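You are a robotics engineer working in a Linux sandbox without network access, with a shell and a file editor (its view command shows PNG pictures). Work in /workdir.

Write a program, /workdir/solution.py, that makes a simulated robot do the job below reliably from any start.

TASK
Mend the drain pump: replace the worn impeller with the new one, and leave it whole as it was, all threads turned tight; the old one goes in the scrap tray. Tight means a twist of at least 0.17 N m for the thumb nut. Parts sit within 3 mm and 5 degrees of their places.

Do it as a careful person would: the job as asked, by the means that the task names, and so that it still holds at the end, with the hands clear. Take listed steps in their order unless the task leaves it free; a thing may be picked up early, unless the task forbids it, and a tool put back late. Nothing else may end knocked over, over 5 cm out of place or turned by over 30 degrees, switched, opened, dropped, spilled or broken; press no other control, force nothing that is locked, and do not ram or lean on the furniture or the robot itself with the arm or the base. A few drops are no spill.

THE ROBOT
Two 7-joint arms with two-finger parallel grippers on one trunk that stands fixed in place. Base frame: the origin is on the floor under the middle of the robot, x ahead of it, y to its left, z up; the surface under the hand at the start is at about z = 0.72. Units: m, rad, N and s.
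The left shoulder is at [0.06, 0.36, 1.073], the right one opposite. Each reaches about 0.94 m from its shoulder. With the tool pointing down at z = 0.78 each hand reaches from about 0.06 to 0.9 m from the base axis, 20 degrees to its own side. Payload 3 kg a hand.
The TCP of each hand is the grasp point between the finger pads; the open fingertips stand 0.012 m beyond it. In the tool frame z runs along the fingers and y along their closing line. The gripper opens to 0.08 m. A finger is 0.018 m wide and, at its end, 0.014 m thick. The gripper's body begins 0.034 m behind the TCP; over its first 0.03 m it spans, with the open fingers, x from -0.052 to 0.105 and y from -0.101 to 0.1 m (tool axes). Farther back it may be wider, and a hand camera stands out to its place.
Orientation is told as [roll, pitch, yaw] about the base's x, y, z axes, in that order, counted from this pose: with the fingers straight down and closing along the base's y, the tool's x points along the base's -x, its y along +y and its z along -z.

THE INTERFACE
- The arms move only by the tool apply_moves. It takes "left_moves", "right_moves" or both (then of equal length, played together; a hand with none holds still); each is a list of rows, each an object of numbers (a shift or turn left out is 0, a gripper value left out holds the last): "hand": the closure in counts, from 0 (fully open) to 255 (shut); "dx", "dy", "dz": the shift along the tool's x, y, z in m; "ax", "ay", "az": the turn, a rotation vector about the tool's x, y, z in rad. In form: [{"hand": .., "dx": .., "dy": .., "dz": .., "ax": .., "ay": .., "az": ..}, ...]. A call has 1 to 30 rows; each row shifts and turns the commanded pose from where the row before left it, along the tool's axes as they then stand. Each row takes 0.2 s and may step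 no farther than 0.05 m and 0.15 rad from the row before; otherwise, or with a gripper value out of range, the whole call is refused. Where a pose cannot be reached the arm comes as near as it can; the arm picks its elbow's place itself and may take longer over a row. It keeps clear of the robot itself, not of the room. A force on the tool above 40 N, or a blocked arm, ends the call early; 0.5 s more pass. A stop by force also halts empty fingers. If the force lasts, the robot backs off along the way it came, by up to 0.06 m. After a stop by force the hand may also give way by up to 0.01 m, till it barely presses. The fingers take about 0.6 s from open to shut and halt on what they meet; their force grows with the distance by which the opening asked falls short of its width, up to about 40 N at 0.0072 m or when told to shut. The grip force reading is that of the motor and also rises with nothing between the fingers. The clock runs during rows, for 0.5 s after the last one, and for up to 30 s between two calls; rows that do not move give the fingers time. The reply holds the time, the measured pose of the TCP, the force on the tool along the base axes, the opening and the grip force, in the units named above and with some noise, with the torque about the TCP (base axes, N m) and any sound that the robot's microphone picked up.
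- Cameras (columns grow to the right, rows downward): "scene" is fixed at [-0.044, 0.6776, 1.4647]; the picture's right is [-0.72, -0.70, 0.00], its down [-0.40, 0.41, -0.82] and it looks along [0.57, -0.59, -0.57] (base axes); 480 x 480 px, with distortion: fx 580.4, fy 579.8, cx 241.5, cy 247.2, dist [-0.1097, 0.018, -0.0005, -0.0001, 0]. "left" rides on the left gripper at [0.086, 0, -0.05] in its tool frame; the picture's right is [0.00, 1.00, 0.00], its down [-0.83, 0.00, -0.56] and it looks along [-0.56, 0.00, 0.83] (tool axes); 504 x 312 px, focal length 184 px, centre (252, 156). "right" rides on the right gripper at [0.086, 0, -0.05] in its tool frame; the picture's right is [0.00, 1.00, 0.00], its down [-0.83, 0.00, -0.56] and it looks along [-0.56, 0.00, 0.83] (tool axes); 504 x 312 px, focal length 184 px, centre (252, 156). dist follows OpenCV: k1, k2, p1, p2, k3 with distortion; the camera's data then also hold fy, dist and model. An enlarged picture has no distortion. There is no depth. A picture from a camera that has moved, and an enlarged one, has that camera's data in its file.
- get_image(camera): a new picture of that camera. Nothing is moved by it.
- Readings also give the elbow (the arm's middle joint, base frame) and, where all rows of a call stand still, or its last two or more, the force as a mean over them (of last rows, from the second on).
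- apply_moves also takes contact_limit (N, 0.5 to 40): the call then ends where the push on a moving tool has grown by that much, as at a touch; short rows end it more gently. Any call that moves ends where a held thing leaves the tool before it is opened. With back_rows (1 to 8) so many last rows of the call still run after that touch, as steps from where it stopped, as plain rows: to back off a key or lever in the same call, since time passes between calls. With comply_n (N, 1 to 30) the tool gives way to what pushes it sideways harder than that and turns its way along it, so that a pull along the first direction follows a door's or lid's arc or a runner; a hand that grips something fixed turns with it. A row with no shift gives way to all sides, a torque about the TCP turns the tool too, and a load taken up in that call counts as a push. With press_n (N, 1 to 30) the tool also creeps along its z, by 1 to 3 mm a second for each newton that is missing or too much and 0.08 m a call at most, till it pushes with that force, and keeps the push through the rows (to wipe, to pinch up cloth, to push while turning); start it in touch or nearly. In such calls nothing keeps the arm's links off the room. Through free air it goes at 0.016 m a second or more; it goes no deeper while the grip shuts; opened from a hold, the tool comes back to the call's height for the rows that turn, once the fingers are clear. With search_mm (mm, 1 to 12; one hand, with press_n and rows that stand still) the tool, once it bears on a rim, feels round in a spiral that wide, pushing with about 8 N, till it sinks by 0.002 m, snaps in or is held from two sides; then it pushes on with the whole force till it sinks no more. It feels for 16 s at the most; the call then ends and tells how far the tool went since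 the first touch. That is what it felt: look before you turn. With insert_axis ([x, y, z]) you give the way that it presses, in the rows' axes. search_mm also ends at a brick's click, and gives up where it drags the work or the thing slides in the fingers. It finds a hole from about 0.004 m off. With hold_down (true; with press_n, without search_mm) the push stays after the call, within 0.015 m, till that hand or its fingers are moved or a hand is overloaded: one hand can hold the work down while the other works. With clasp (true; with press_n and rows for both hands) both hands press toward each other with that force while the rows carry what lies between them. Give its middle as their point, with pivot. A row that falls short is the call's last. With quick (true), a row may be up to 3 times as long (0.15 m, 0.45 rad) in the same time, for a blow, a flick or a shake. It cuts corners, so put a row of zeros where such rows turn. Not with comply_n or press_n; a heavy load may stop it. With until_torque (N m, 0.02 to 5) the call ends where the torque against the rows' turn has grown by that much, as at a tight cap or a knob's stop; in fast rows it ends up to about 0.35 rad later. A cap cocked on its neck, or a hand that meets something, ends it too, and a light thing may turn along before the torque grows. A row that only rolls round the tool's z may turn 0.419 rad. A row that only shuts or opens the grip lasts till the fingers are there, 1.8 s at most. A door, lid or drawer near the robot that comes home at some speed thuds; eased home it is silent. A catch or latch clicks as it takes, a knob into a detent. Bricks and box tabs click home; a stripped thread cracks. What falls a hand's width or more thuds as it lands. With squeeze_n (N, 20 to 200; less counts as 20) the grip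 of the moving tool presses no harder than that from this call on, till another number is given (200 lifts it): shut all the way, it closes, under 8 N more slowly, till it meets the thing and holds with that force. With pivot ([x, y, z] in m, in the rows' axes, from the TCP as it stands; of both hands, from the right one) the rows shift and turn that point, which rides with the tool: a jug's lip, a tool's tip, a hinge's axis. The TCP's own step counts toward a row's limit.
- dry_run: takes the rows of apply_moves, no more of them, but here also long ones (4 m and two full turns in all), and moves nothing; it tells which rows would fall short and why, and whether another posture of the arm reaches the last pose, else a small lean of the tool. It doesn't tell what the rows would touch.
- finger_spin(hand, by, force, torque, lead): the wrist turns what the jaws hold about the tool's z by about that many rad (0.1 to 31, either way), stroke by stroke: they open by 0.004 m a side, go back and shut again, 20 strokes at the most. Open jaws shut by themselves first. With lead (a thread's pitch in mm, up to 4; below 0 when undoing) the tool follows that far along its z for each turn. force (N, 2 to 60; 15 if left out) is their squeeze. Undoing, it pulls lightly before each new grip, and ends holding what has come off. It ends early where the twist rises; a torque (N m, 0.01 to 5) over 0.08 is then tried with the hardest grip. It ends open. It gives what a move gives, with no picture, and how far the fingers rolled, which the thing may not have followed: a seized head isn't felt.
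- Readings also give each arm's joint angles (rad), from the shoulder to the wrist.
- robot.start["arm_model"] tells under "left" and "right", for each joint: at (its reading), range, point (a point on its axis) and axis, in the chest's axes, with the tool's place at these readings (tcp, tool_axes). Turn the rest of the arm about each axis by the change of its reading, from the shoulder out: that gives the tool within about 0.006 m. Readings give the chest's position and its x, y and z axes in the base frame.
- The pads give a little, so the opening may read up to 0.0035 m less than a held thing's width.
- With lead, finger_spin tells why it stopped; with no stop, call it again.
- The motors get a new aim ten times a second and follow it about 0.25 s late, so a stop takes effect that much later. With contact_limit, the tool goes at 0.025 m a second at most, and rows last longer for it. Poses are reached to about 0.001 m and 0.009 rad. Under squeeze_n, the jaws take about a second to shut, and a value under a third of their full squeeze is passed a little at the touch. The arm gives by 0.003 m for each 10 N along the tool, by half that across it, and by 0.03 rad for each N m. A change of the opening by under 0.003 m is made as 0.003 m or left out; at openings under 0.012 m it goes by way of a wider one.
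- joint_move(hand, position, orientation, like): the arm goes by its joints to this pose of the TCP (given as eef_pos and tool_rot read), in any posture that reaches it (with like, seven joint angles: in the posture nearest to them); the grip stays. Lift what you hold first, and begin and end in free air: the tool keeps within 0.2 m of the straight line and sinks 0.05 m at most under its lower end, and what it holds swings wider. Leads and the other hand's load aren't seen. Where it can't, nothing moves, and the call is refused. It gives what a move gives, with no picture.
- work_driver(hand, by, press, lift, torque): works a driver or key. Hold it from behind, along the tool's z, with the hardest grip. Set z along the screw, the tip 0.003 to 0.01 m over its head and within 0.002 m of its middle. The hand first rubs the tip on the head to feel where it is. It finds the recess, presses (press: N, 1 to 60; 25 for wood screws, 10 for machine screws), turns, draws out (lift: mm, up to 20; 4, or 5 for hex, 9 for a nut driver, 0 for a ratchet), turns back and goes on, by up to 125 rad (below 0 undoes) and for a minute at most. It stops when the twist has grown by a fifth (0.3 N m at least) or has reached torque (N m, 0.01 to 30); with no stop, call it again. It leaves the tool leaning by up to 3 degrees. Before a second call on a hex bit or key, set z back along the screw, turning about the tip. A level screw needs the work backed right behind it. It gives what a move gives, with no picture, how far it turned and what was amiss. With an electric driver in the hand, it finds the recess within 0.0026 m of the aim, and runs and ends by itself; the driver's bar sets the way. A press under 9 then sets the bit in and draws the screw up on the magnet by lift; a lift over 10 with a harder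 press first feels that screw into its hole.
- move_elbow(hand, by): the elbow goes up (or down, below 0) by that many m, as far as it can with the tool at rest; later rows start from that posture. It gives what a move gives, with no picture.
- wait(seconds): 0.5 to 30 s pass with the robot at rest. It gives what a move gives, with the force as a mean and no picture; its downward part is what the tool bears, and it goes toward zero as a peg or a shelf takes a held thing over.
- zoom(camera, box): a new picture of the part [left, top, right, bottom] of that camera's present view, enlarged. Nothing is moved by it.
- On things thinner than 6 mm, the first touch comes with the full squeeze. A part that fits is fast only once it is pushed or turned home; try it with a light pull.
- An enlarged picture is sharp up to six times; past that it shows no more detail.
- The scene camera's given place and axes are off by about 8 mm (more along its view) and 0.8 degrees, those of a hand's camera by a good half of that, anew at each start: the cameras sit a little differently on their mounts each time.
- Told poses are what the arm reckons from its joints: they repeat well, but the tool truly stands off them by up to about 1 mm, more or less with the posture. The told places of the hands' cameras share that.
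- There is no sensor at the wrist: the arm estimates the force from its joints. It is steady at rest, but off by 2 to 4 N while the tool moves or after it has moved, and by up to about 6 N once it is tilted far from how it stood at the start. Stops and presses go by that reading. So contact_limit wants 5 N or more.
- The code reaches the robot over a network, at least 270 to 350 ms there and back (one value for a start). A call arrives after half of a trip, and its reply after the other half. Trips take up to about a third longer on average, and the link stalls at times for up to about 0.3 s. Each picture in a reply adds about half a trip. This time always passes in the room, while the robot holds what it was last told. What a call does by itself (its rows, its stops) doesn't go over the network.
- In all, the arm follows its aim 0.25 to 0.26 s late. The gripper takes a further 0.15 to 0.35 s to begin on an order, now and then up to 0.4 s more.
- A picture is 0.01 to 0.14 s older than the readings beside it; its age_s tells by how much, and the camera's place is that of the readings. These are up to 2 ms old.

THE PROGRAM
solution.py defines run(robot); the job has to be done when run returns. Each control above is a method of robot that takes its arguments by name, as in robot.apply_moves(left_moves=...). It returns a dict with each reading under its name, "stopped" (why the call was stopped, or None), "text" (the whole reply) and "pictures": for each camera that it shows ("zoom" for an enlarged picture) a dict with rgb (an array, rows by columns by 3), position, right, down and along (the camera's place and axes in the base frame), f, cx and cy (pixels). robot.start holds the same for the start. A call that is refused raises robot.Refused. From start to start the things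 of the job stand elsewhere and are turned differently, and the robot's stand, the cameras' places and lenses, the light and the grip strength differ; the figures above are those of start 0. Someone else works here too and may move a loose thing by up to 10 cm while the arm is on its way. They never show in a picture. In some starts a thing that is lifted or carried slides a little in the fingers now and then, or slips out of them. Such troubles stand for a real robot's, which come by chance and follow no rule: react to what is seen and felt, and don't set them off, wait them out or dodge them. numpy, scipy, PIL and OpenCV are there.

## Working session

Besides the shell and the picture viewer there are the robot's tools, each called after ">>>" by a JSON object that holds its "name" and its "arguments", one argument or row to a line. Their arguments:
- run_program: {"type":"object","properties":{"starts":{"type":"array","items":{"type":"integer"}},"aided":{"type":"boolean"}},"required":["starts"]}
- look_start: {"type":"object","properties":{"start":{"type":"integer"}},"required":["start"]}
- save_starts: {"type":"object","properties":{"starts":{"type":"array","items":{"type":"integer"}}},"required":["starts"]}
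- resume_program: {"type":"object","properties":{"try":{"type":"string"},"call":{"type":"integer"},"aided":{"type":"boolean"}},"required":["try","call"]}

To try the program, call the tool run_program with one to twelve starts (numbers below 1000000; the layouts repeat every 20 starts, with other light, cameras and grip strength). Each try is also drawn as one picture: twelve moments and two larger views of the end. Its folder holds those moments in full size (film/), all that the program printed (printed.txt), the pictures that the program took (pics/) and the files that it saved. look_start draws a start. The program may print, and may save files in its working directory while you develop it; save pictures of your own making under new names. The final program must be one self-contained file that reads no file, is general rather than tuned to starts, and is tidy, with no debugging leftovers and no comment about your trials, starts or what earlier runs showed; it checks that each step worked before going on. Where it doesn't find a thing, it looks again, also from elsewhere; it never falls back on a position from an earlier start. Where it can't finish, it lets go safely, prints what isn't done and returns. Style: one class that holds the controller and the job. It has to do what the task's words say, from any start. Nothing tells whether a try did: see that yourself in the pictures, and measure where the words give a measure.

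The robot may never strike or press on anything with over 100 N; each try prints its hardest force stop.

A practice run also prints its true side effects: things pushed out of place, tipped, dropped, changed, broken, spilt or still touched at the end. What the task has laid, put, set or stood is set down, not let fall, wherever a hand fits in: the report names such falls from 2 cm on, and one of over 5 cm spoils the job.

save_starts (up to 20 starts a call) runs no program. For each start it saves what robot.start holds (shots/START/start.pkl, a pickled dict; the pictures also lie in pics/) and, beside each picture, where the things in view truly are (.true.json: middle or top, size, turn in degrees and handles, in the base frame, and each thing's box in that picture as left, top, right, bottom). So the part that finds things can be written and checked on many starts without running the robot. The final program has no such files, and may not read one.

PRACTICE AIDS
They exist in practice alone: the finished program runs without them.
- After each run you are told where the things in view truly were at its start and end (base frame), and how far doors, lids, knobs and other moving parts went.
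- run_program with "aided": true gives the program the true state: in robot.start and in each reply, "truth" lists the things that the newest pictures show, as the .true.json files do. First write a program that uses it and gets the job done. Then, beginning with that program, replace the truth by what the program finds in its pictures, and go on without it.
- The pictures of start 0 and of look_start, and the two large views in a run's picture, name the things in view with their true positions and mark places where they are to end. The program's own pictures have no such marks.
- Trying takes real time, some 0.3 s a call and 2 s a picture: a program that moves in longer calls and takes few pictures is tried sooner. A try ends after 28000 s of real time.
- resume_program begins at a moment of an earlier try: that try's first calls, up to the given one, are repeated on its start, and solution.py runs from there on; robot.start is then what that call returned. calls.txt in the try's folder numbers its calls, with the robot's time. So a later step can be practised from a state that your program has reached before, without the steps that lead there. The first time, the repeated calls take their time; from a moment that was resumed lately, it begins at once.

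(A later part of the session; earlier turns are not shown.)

View /workdir/view/m_scene0.png

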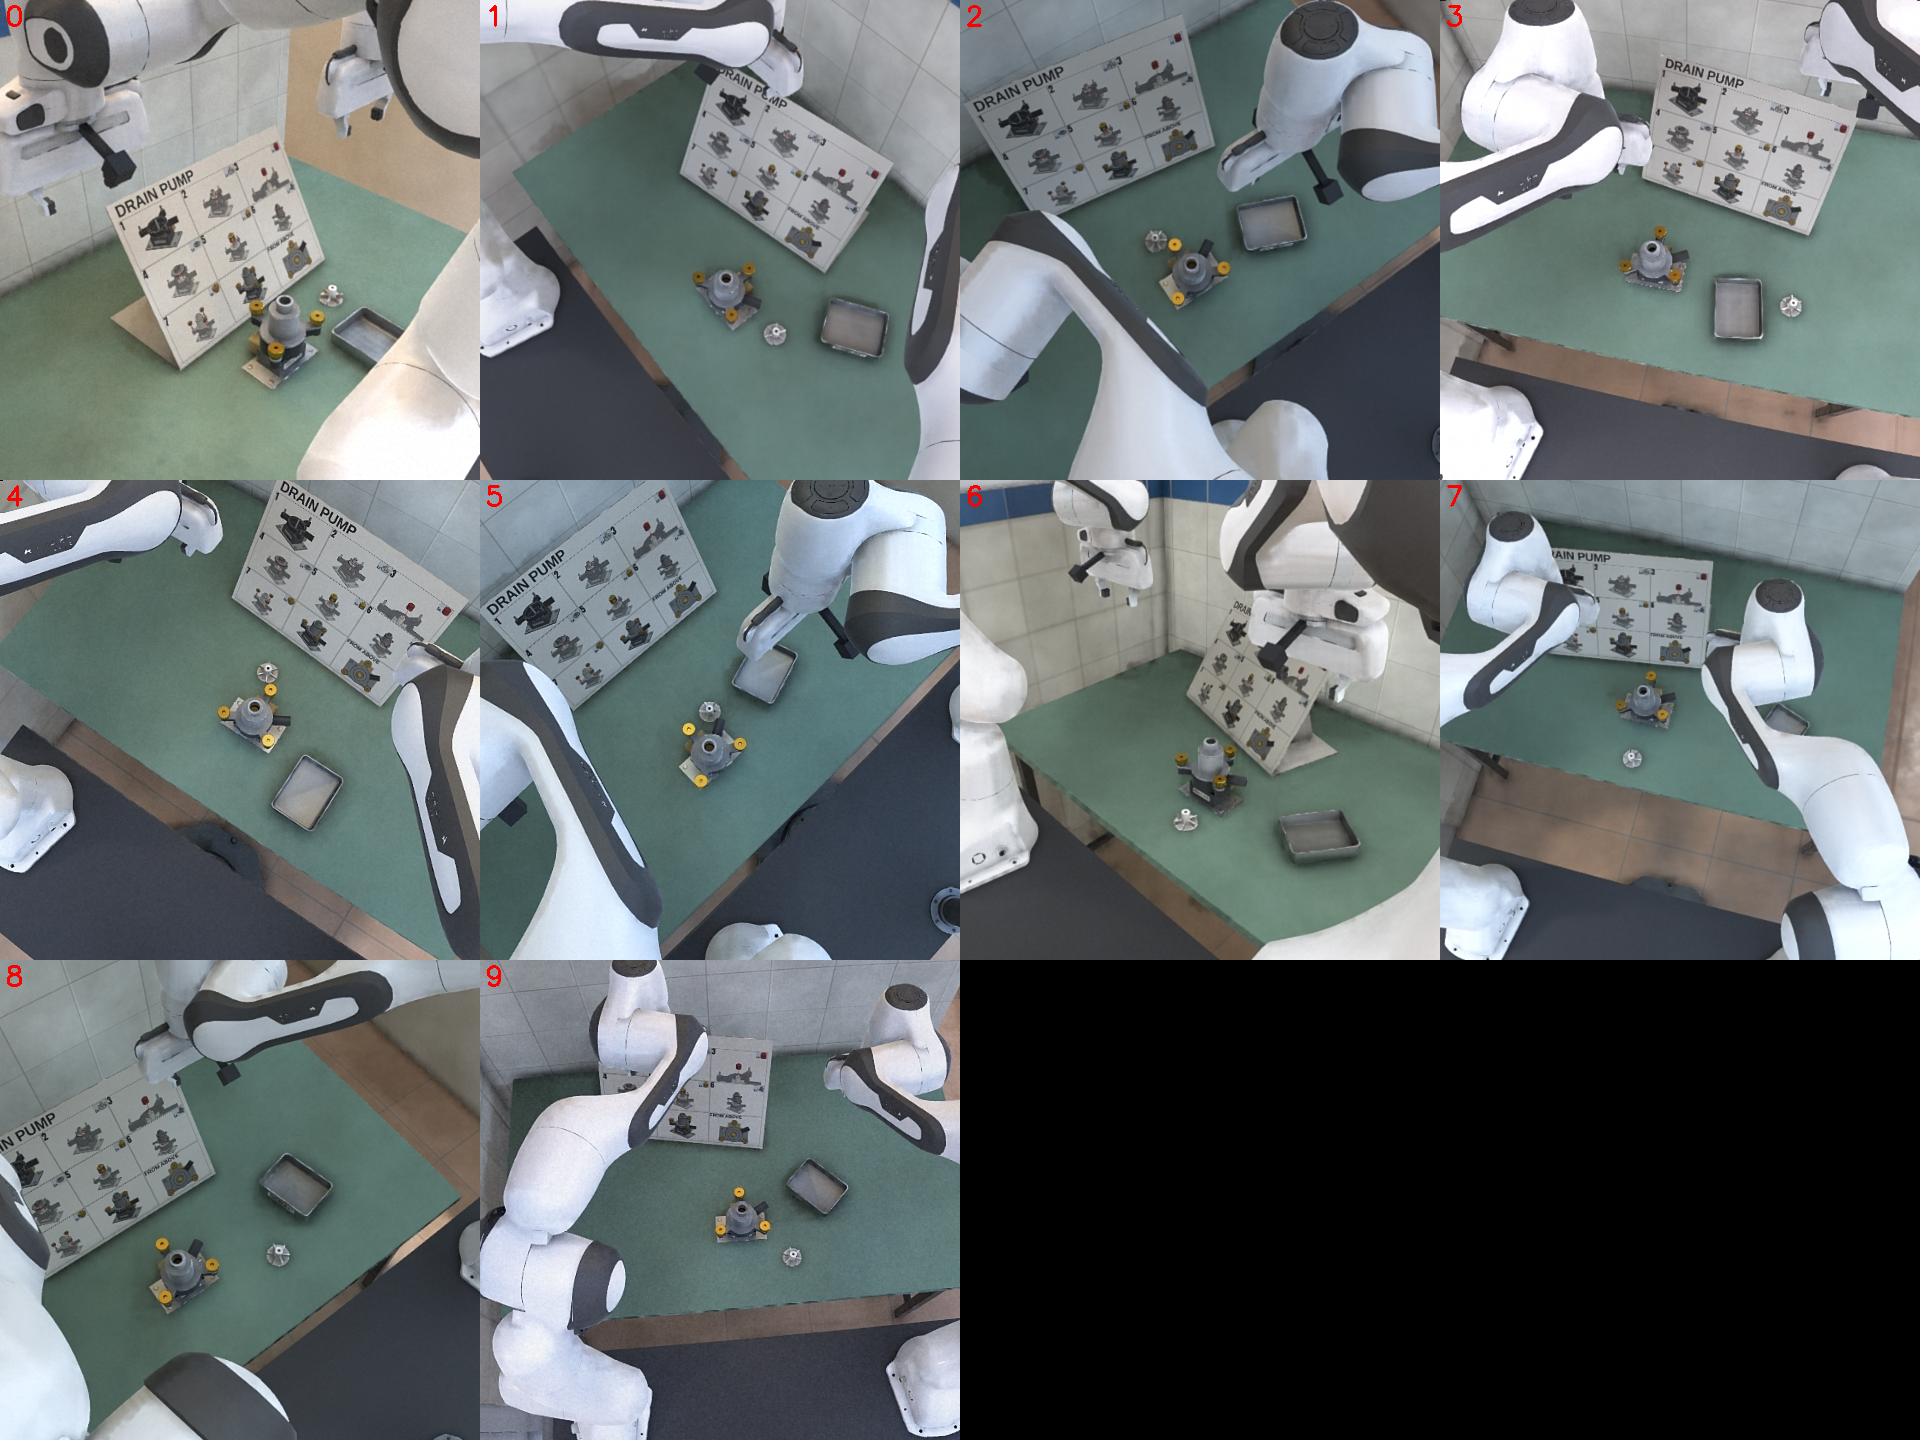

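View /workdir/view/m_scene1.png

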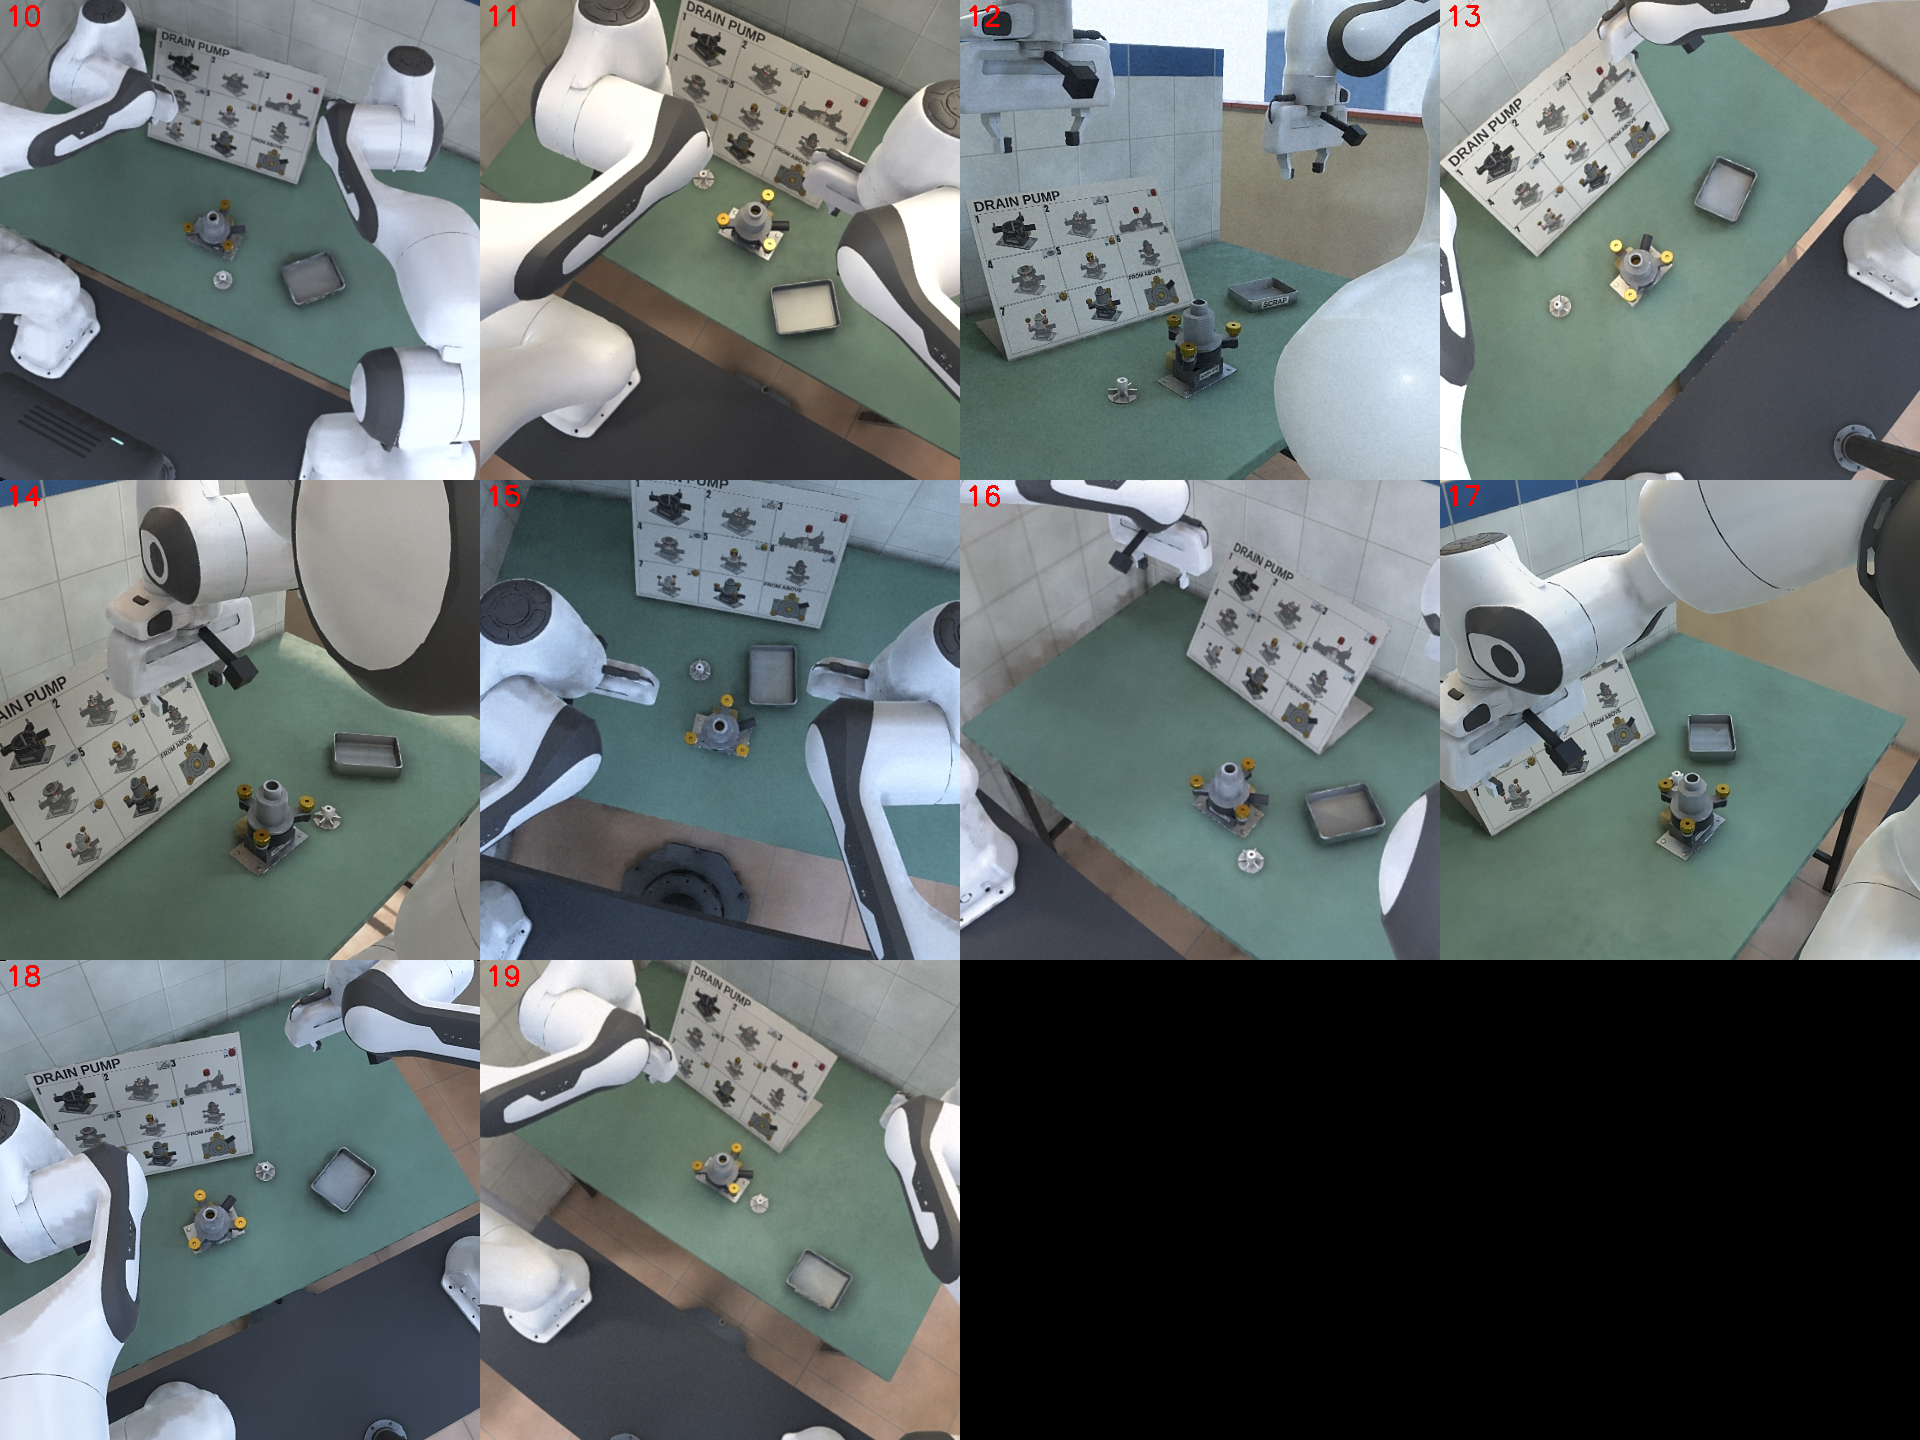

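View /workdir/view/m_right.png

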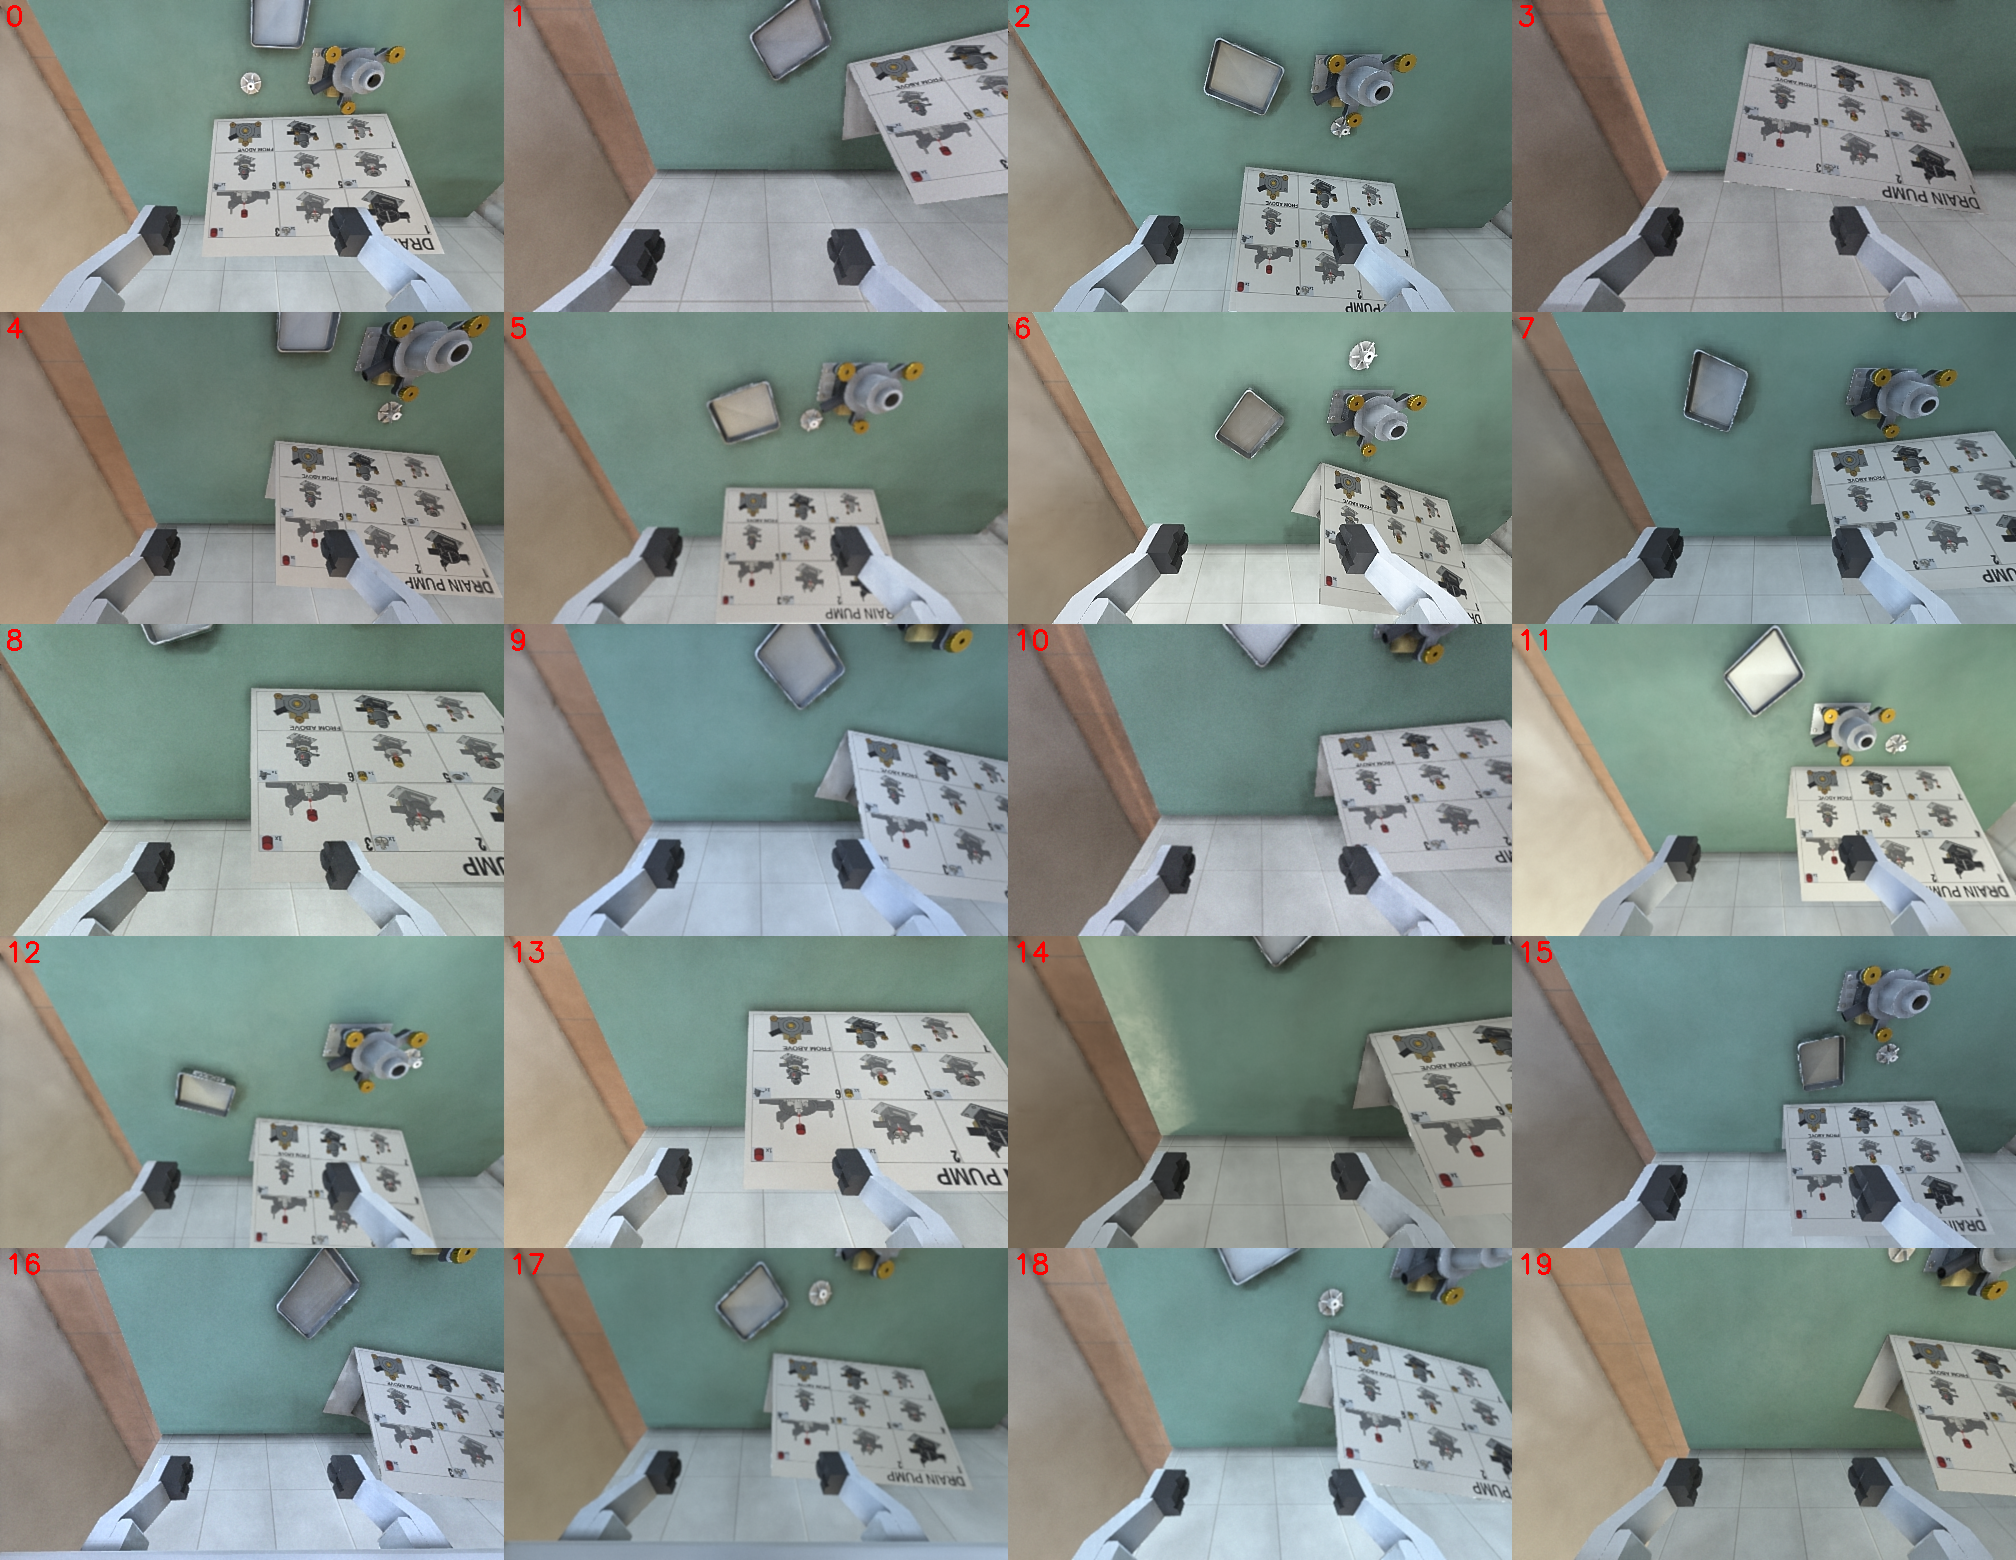

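```bash
cd /workdir; cat > dev/base.py <<'E'
import numpy as np, cv2, pickle, json
from scipy.spatial.transform import Rotation as Rot
R0=np.diag([-1.,1,-1])
def Rof(rpy): return Rot.from_euler('xyz',rpy).as_matrix()@R0
class B:
    def __init__(s,robot):
        s.r=robot; s.last=robot.start; s.n=0
        s.cmd={h:(np.array(s.last[h+'_eef_pos']),Rof(s.last[h+'_tool_rot'])) for h in('left','right')}
    def pose(s,h): return np.array(s.last[h+'_eef_pos']),Rof(s.last[h+'_tool_rot'])
    def rows(s,h,p,R,step=0.045,ang=0.14,frm=None):
        p0,Rc=frm or s.pose(h)
        rv=Rot.from_matrix(Rc.T@R).as_rotvec(); d=np.array(p)-p0
        n=int(max(1,np.ceil(np.linalg.norm(d)/step),np.ceil(np.linalg.norm(rv)/ang)))
        out=[]
        for i in range(n):
            l=Rc.T@d/n
            out.append(dict(dx=l[0],dy=l[1],dz=l[2],ax=rv[0]/n,ay=rv[1]/n,az=rv[2]/n))
            Rc=Rc@Rot.from_rotvec(rv/n).as_matrix()
        return [{k:float(v) for k,v in o.items()} for o in out]
    def mv(s,h,rows,**k):
        s.last=s.r.apply_moves(**{h+'_moves':rows},**k); return s.last
    def go(s,h,p,rpy=(0,0,0),hand=None,step=0.045,**k):
        rows=s.rows(h,p,Rof(rpy),step)
        if hand is not None: rows[0]['hand']=hand
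        while rows:
            s.mv(h,rows[:30],**k); rows=rows[30:]
        s.show(h)
    def show(s,h,t=''):
        l=s.last
        print(t,'t',l['time'],l[h+'_eef_pos'],l[h+'_tool_rot'],'F',l[h+'_contact_force'],'T',l[h+'_wrist_torque'],'w',l[h+'_width'],'g',l[h+'_gripper_force'],'stop',l['stopped'])
    def proj(s,pic,P):
        d=np.array(P)-pic['position']
        return np.array([pic['cx']+pic['f']*(d@pic['right'])/(d@pic['along']),pic['cy']+pic['f']*(d@pic['down'])/(d@pic['along'])])
    def img(s,c):
        return s.r.get_image(camera=c)['pictures'][c]
    def zoom(s,c,box):
        r=s.r.zoom(camera=c,box=[int(round(b)) for b in box]); return r['pictures']['zoom']
    def zoomat(s,c,pic,P,half):
        u=s.proj(pic,P); return s.zoom(c,[u[0]-half,u[1]-half,u[0]+half,u[1]+half])
E
cat > dev/e1.py <<'E'
def run(robot):
    b=B(robot)
    b.go('left',[0.45,0.4,1.1])
    b.go('right',[0.50,-0.055,1.08],(0,-0.35,0))
    print(b.last['text']); print(b.last['pictures'].keys())
    p=b.img('right')
    c=np.array([0.678,-0.055,0.853])
    for k,(dx,dz) in enumerate([(0.04,0.07),(0,0),(-0.045,-0.08)]):
        for dy in (0.135,0,-0.135):
            z=b.zoomat('right',p,c+[dx,dy,dz],48)
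            print({a:(v if a!='rgb' else v.shape) for a,v in z.items()})
E
cat dev/base.py dev/e1.py > solution.py
```

```text
(no output)
```

>>> {"name": "run_program", "arguments": {
  "starts": [13],
  "aided": true
}}

```text
start 13: the program ran to its end; ended at 8 s after 12 calls; force stops 0; side effects: none; picture: runs/002_start13/film.png
truly, at the start (base frame, m): new impeller middle [0.469, 0.196, 0.735], turned 75.0 degrees; yellow strainer middle [0.39, 0.03, 0.809], turned -90.0 degrees; grey pump cover middle [0.405, 0.03, 0.822], turned -90.0 degrees; thumb nut middle [0.45, 0.03, 0.801], turned -90.0 degrees; thumb nut middle [0.36, 0.082, 0.801], turned -90.0 degrees; thumb nut middle [0.36, -0.022, 0.801], turned -90.0 degrees; scrap tray top [0.383, -0.233, 0.724], turned -73.0 degrees; pump leaflet middle [0.678, -0.055, 0.853], turned -90.0 degrees; scrap tray middle [0.383, -0.233, 0.735], turned -73.0 degrees
truly, at the end (base frame, m): new impeller middle [0.469, 0.196, 0.735], turned 75.0 degrees; yellow strainer middle [0.39, 0.03, 0.809], turned -90.0 degrees; grey pump cover middle [0.405, 0.03, 0.822], turned -90.0 degrees; thumb nut middle [0.45, 0.03, 0.801], turned -90.0 degrees; thumb nut middle [0.36, 0.082, 0.801], turned -90.0 degrees; thumb nut middle [0.36, -0.022, 0.801], turned -90.0 degrees; pump leaflet middle [0.678, -0.055, 0.853], turned -90.0 degrees; scrap tray middle [0.383, -0.233, 0.735], turned -73.0 degrees
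z of: [2.094, -4.538]
chest position: [0.0001, 0.0002, 1.0729]
chest axes: [[1.0, 0.0, -0.0001], [0.0, 1.0, 0.0], [0.0001, 0.0, 1.0]]
dict_keys([])
{'position': array([ 0.4013, -0.0547,  1.0981]), 'right': array([ 1.8e-03,  1.0e+00, -1.0e-04]), 'down': array([ 0.5808, -0.0011,  0.814 ]), 'along': array([ 0.814 , -0.0015, -0.5808]), 'f': 598.1, 'cx': 27.7, 'cy': 87.7, 'age_s': 0.022, 'rgb': (312, 504, 3)}
{'position': array([ 0.4013, -0.0547,  1.0981]), 'right': array([ 1.7e-03,  1.0e+00, -1.0e-04]), 'down': array([ 0.5809, -0.001 ,  0.8139]), 'along': array([ 0.8139, -0.0014, -0.5809]), 'f': 598.1, 'cx': 252.0, 'cy': 87.7, 'age_s': 0.018, 'rgb': (312, 504, 3)}
{'position': array([ 0.4013, -0.0547,  1.0981]), 'right': array([ 1.7e-03,  1.0e+00, -1.0e-04]), 'down': array([ 0.5809, -0.001 ,  0.8139]), 'along': array([ 0.8139, -0.0015, -0.5809]), 'f': 598.1, 'cx': 476.2, 'cy': 87.7, 'age_s': 0.015, 'rgb': (312, 504, 3)}
{'position': array([ 0.4013, -0.0547,  1.0981]), 'right': array([ 1.7e-03,  1.0e+00, -1.0e-04]), 'down': array([ 0.5809, -0.001 ,  0.814 ]), 'along': array([ 0.814 , -0.0014, -0.5809]), 'f': 598.1, 'cx': 31.0, 'cy': 217.8, 'age_s': 0.045, 'rgb': (312, 504, 3)}
{'position': array([ 0.4013, -0.0547,  1.0981]), 'right': array([ 1.7e-03,  1.0e+00, -1.0e-04]), 'down': array([ 0.5809, -0.001 ,  0.814 ]), 'along': array([ 0.814 , -0.0014, -0.5809]), 'f': 598.1, 'cx': 252.0, 'cy': 217.8, 'age_s': 0.018, 'rgb': (312, 504, 3)}
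{'position': array([ 0.4013, -0.0547,  1.0981]), 'right': array([ 1.7e-03,  1.0e+00, -1.0e-04]), 'down': array([ 0.5809, -0.001 ,  0.814 ]), 'along': array([ 0.8139, -0.0014, -0.5809]), 'f': 598.1, 'cx': 469.8, 'cy': 217.8, 'age_s': 0.038, 'rgb': (312, 504, 3)}
{'position': array([ 0.4013, -0.0547,  1.0981]), 'right': array([ 1.7e-03,  1.0e+00, -1.0e-04]), 'down': array([ 0.5809, -0.001 ,  0.8139]), 'along': array([ 0.8139, -0.0014, -0.5809]), 'f': 598.1, 'cx': 37.5, 'cy': 364.0, 'age_s': 0.035, 'rgb': (312, 504, 3)}
{'position': array([ 0.4013, -0.0547,  1.0981]), 'right': array([ 1.7e-03,  1.0e+00, -1.0e-04]), 'down': array([ 0.5809, -0.001 ,  0.814 ]), 'along': array([ 0.814 , -0.0014, -0.5809]), 'f': 598.1, 'cx': 252.0, 'cy': 360.8, 'age_s': 0.042, 'rgb': (312, 504, 3)}
{'position': array([ 0.4013, -0.0547,  1.0981]), 'right': array([ 1.8e-03,  1.0e+00, -1.0e-04]), 'down': array([ 0.5809, -0.001 ,  0.814 ]), 'along': array([ 0.8139, -0.0014, -0.5809]), 'f': 598.1, 'cx': 466.5, 'cy': 360.8, 'age_s': 0.038, 'rgb': (312, 504, 3)}
```

```bash
cd /workdir; ls -R runs/002_start13 | head -60; cat runs/002_start13/calls.txt | cut -c1-200; head -30 runs/002_start13/printed.txt | cut -c1-200; python3 - <<'E'
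import cv2,glob,numpy as np
fs=sorted(glob.glob('runs/002_start13/pics/*zoom*.png'))
ims=[cv2.imread(f)[::-1,::-1] for f in fs]
m=np.vstack([np.hstack(ims[r*3:r*3+3]) for r in range(3)])
cv2.imwrite('view/leaf.png',m)
E
```

```text
runs/002_start13:
calls.txt
film
film.png
pics
printed.txt
solution.py

runs/002_start13/film:
00_0s.png
01_0s.png
02_0s.png
03_5s.png
04_5s.png
05_5s.png
06_5s.png
07_5s.png
08_5s.png
09_8s.png
10_8s.png
11_8s.png

runs/002_start13/pics:
000_left.json
000_left.png
000_right.json
000_right.png
000_scene.json
000_scene.png
003_right.json
003_right.png
004_zoom.json
004_zoom.png
005_zoom.json
005_zoom.png
006_zoom.json
006_zoom.png
008_zoom.json
008_zoom.png
009_zoom.json
009_zoom.png
010_zoom.json
010_zoom.png
011_zoom.json
011_zoom.png
012_zoom.json
012_zoom.png
013_zoom.json
013_zoom.png
1 1.5 s apply_moves
2 3.5 s apply_moves
3 3.8 s get_image
4 4.2 s zoom
5 4.7 s zoom
6 5.1 s zoom
7 5.5 s zoom
8 6.0 s zoom
9 6.4 s zoom
10 6.8 s zoom
11 7.2 s zoom
12 7.7 s zoom
 t 1.5 [0.4501, 0.3998, 1.0992] [-0.002, -0.002, 0.0] F [2.9, -1.7, -0.1] T [0.13, 0.24, 0.07] w 0.0802 g 0.0 stop None
 t 3.5 [0.4996, -0.0546, 1.0806] [0.0, -0.354, -0.002] F [-1.0, 0.5, 0.3] T [0.0, -0.02, 0.03] w 0.0802 g 0.0 stop None
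time: 3.5
left_eef_pos: [0.4503, 0.3993, 1.0991]
left_tool_rot: [0.0, 0.002, 0.0]
left_contact_force: [0.5, -0.3, 0.6]
left_wrist_torque: [-0.08, 0.04, 0.17]
left_width: 0.0802
left_gripper_force: 0.1
left_joint angles: [-0.026, -0.503, -0.066, 2.498, -0.037, 1.147, -0.068]
left_elbow: [-0.0199, 0.3631, 1.3899]
right_eef_pos: [0.4996, -0.0546, 1.0806]
right_tool_rot: [0.0, -0.354, -0.002]
right_contact_force: [-1.0, 0.5, 0.3]
right_wrist_torque: [0.0, -0.02, 0.03]
right_width: 0.0802
right_gripper_force: 0.0
right_joint angles: [0.288, -0.18, 0.354, 2.327, -0.229, 0.71, 0.801]
right_elbow: [0.0709, -0.3271, 1.3981]
right joints allow a turn about the tool's z of: [2.094, -4.538]
chest position: [0.0001, 0.0002, 1.0729]
chest axes: [[1.0, 0.0, -0.0001], [0.0, 1.0, 0.0], [0.0001, 0.0, 1.0]]
dict_keys([])
{'position': array([ 0.4013, -0.0547,  1.0981]), 'right': array([ 1.8e-03,  1.0e+00, -1.0e-04]), 'down': array([ 0.5808, -0.0011,  0.814 ]), 'along': array([ 0.814 , -0.0015, -0.5808]), 'f': 598.1, 'c
{'position': array([ 0.4013, -0.0547,  1.0981]), 'right': array([ 1.7e-03,  1.0e+00, -1.0e-04]), 'down': array([ 0.5809, -0.001 ,  0.8139]), 'along': array([ 0.8139, -0.0014, -0.5809]), 'f': 598.1, 'c
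{'position': array([ 0.4013, -0.0547,  1.0981]), 'right': array([ 1.7e-03,  1.0e+00, -1.0e-04]), 'down': array([ 0.5809, -0.001 ,  0.8139]), 'along': array([ 0.8139, -0.0015, -0.5809]), 'f': 598.1, 'c
{'position': array([ 0.4013, -0.0547,  1.0981]), 'right': array([ 1.7e-03,  1.0e+00, -1.0e-04]), 'down': array([ 0.5809, -0.001 ,  0.814 ]), 'along': array([ 0.814 , -0.0014, -0.5809]), 'f': 598.1, 'c
{'position': array([ 0.4013, -0.0547,  1.0981]), 'right': array([ 1.7e-03,  1.0e+00, -1.0e-04]), 'down': array([ 0.5809, -0.001 ,  0.814 ]), 'along': array([ 0.814 , -0.0014, -0.5809]), 'f': 598.1, 'c
{'position': array([ 0.4013, -0.0547,  1.0981]), 'right': array([ 1.7e-03,  1.0e+00, -1.0e-04]), 'down': array([ 0.5809, -0.001 ,  0.814 ]), 'along': array([ 0.8139, -0.0014, -0.5809]), 'f': 598.1, 'c
{'position': array([ 0.4013, -0.0547,  1.0981]), 'right': array([ 1.7e-03,  1.0e+00, -1.0e-04]), 'down': array([ 0.5809, -0.001 ,  0.8139]), 'along': array([ 0.8139, -0.0014, -0.5809]), 'f': 598.1, 'c
```

View /workdir/view/leaf.png

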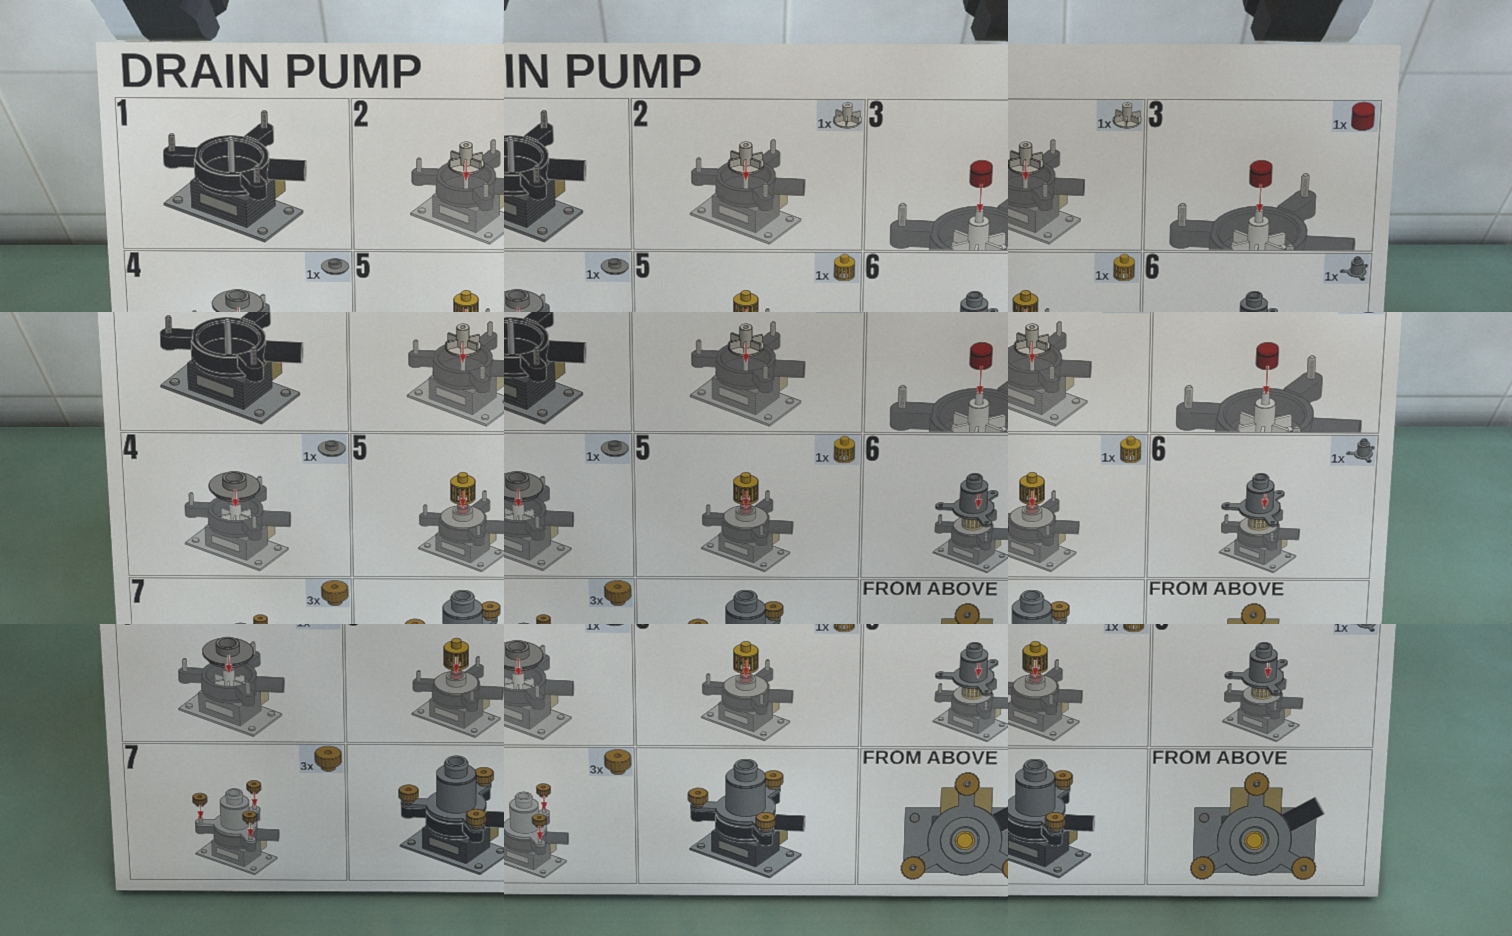

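```bash
cd /workdir; cat > dev/e1.py <<'E'
def run(robot):
    b=B(robot)
    b.go('left',[0.45,0.4,1.1])
    b.go('right',[0.56,-0.055,1.03],(0,-0.35,0))
    p=b.img('right')
    c=np.array([0.678,-0.055,0.853])
    for k,(dx,dz) in enumerate([(0.035,0.06),(-0.012,-0.015),(-0.06,-0.09)]):
        for dy in (0.135,0,-0.135):
            z=b.zoomat('right',p,c+[dx,dy,dz],34)
    b.go('right',[0.40,0.03,1.03],(0,0,0))
    b.go('right',[0.36,0.03,0.92],(0,0,0))
    p=b.img('right'); b.zoomat('right',p,[0.39,0.03,0.8],60)
    b.go('right',[0.476,0.03,0.97],(0,0.0,0))
    p=b.img('right'); b.zoomat('right',p,[0.39,0.03,0.8],60)
    b.go('right',[0.44,0.196,0.97],(0,0.0,0))
    b.go('right',[0.44,0.196,0.82],(0,0.0,0))
    p=b.img('right'); b.zoomat('right',p,[0.469,0.196,0.735],30)
    b.go('right',[0.50,0.196,0.82],(0,0.0,0))
    p=b.img('right'); b.zoomat('right',p,[0.469,0.196,0.735],30)
    b.go('right',[0.48,0.196,0.9],(0,0.5,0))
    b.go('right',[0.505,0.196,0.83],(0,0.5,0))
    p=b.img('right'); b.zoomat('right',p,[0.469,0.196,0.735],30)
E
cat dev/base.py dev/e1.py > solution.py
cat > dev/m.py <<'E'
import sys,cv2,glob,numpy as np
# usage: m.py out cols flip files...
out,cols,flip=sys.argv[1],int(sys.argv[2]),int(sys.argv[3]); fs=sys.argv[4:]
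ims=[cv2.imread(f) for f in fs]
if flip: ims=[i[::-1,::-1].copy() for i in ims]
H=max(i.shape[0] for i in ims);W=max(i.shape[1] for i in ims)
o=[]
for f,i in zip(fs,ims):
    c=np.zeros((H,W,3),np.uint8); c[:i.shape[0],:i.shape[1]]=i
    cv2.putText(c,f.split('/')[-1][:-4],(3,14),0,0.5,(0,0,255),1); o.append(c)
while len(o)%cols:o.append(o[0]*0)
cv2.imwrite('view/'+out+'.png',np.vstack([np.hstack(o[r:r+cols]) for r in range(0,len(o),cols)]))
E
```

```text
(no output)
```

>>> {"name": "run_program", "arguments": {
  "starts": [13]
}}

```text
start 13: the program crashed; ended at 15 s after 19 calls; force stops 0; side effects: none; picture: runs/003_start13/film.png
truly, at the start (base frame, m): new impeller middle [0.469, 0.196, 0.735], turned 75.0 degrees; yellow strainer middle [0.39, 0.03, 0.809], turned -90.0 degrees; grey pump cover middle [0.405, 0.03, 0.822], turned -90.0 degrees; thumb nut middle [0.45, 0.03, 0.801], turned -90.0 degrees; thumb nut middle [0.36, 0.082, 0.801], turned -90.0 degrees; thumb nut middle [0.36, -0.022, 0.801], turned -90.0 degrees; scrap tray top [0.383, -0.233, 0.724], turned -73.0 degrees; pump leaflet middle [0.678, -0.055, 0.853], turned -90.0 degrees; scrap tray middle [0.383, -0.233, 0.735], turned -73.0 degrees
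truly, at the end (base frame, m): new impeller middle [0.469, 0.196, 0.735], turned 75.0 degrees; yellow strainer middle [0.39, 0.03, 0.809], turned -90.0 degrees; grey pump cover middle [0.405, 0.03, 0.822], turned -90.0 degrees; thumb nut middle [0.45, 0.03, 0.801], turned -90.0 degrees; thumb nut middle [0.36, 0.082, 0.801], turned -90.0 degrees; thumb nut middle [0.36, -0.022, 0.801], turned -90.0 degrees; scrap tray top [0.383, -0.233, 0.724], turned -73.0 degrees; pump leaflet middle [0.678, -0.055, 0.853], turned -90.0 degrees; scrap tray middle [0.383, -0.233, 0.735], turned -73.0 degrees
 t 1.5 [0.4501, 0.3998, 1.0992] [-0.002, -0.002, 0.0] F [2.9, -1.7, -0.1] T [0.13, 0.24, 0.07] w 0.0802 g 0.0 stop None
 t 3.3 [0.5597, -0.0545, 1.031] [-0.002, -0.35, 0.0] F [-1.1, 0.3, 1.0] T [0.04, -0.03, 0.05] w 0.0802 g 0.1 stop None
 t 9.4 [0.4, 0.0304, 1.0296] [0.002, 0.0, 0.002] F [0.7, 0.0, 0.7] T [0.07, 0.04, 0.1] w 0.0802 g 0.0 stop None
 t 10.8 [0.3599, 0.0303, 0.9201] [0.002, 0.0, 0.0] F [-0.2, 0.4, 0.4] T [0.21, -0.03, 0.02] w 0.0802 g 0.1 stop None
 t 13.8 [0.4756, 0.0291, 0.9706] [0.002, 0.0, 0.0] F [0.0, 0.5, -1.3] T [-0.03, 0.01, -0.08] w 0.0802 g 0.0 stop None
Traceback (most recent call last):
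  File "solution.py", line 53, in run
    p=b.img('right'); b.zoomat('right',p,[0.39,0.03,0.8],60)
                      ~~~~~~~~^^^^^^^^^^^^^^^^^^^^^^^^^^^^^^
  File "solution.py", line 39, in zoomat
    u=s.proj(pic,P); return s.zoom(c,[u[0]-half,u[1]-half,u[0]+half,u[1]+half])
                            ~~~~~~^^^^^^^^^^^^^^^^^^^^^^^^^^^^^^^^^^^^^^^^^^^^^
  File "solution.py", line 37, in zoom
    r=s.r.zoom(camera=c,box=[int(round(b)) for b in box]); return r['pictures']['zoom']
Refused: -28 is not a number from 0 to 312
```

```bash
cd /workdir; ls runs/003_start13/pics/*.png | xargs -n1 basename | tr '\n' ' '; python3 dev/m.py a 3 1 $(ls runs/003_start13/pics/*zoom.png | head -9)
python3 - <<'E'
import re
s=open('dev/base.py').read()
s=s.replace("u=s.proj(pic,P); return s.zoom(c,[u[0]-half,u[1]-half,u[0]+half,u[1]+half])","H,W=pic['rgb'].shape[:2]; u=np.clip(s.proj(pic,P),half,[W-half,H-half]); return s.zoom(c,[u[0]-half,u[1]-half,u[0]+half,u[1]+half])")
open('dev/base.py','w').write(s)
E
cat > dev/e1.py <<'E'
def run(robot):
    b=B(robot)
    b.go('left',[0.45,0.5,1.1])
    b.go('right',[0.40,0.03,1.03],(0,0,0))
    b.go('right',[0.36,0.03,0.90],(0,0,0))
    p=b.img('right'); b.zoomat('right',p,[0.39,0.03,0.8],75)
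    b.go('right',[0.38,0.03,0.93],(0,0.6,0))
    p=b.img('right'); b.zoomat('right',p,[0.39,0.03,0.8],75)
    b.go('right',[0.44,0.196,0.97],(0,0.0,0))
    b.go('right',[0.44,0.196,0.80],(0,0.0,0))
    p=b.img('right'); b.zoomat('right',p,[0.469,0.196,0.735],35)
    b.go('right',[0.42,0.196,0.9],(0,0.5,0))
    b.go('right',[0.505,0.196,0.80],(0,0.5,0))
    p=b.img('right'); b.zoomat('right',p,[0.469,0.196,0.735],35)
    p=b.img('scene'); b.zoomat('scene',p,[0.39,0.03,0.8],45)
E
cat dev/base.py dev/e1.py > solution.py
```

```text
000_left.png 000_right.png 000_scene.png 003_right.png 004_zoom.png 005_zoom.png 006_zoom.png 007_zoom.png 009_zoom.png 010_zoom.png 011_zoom.png 012_zoom.png 013_zoom.png 017_right.png 018_zoom.png 020_right.png 
```

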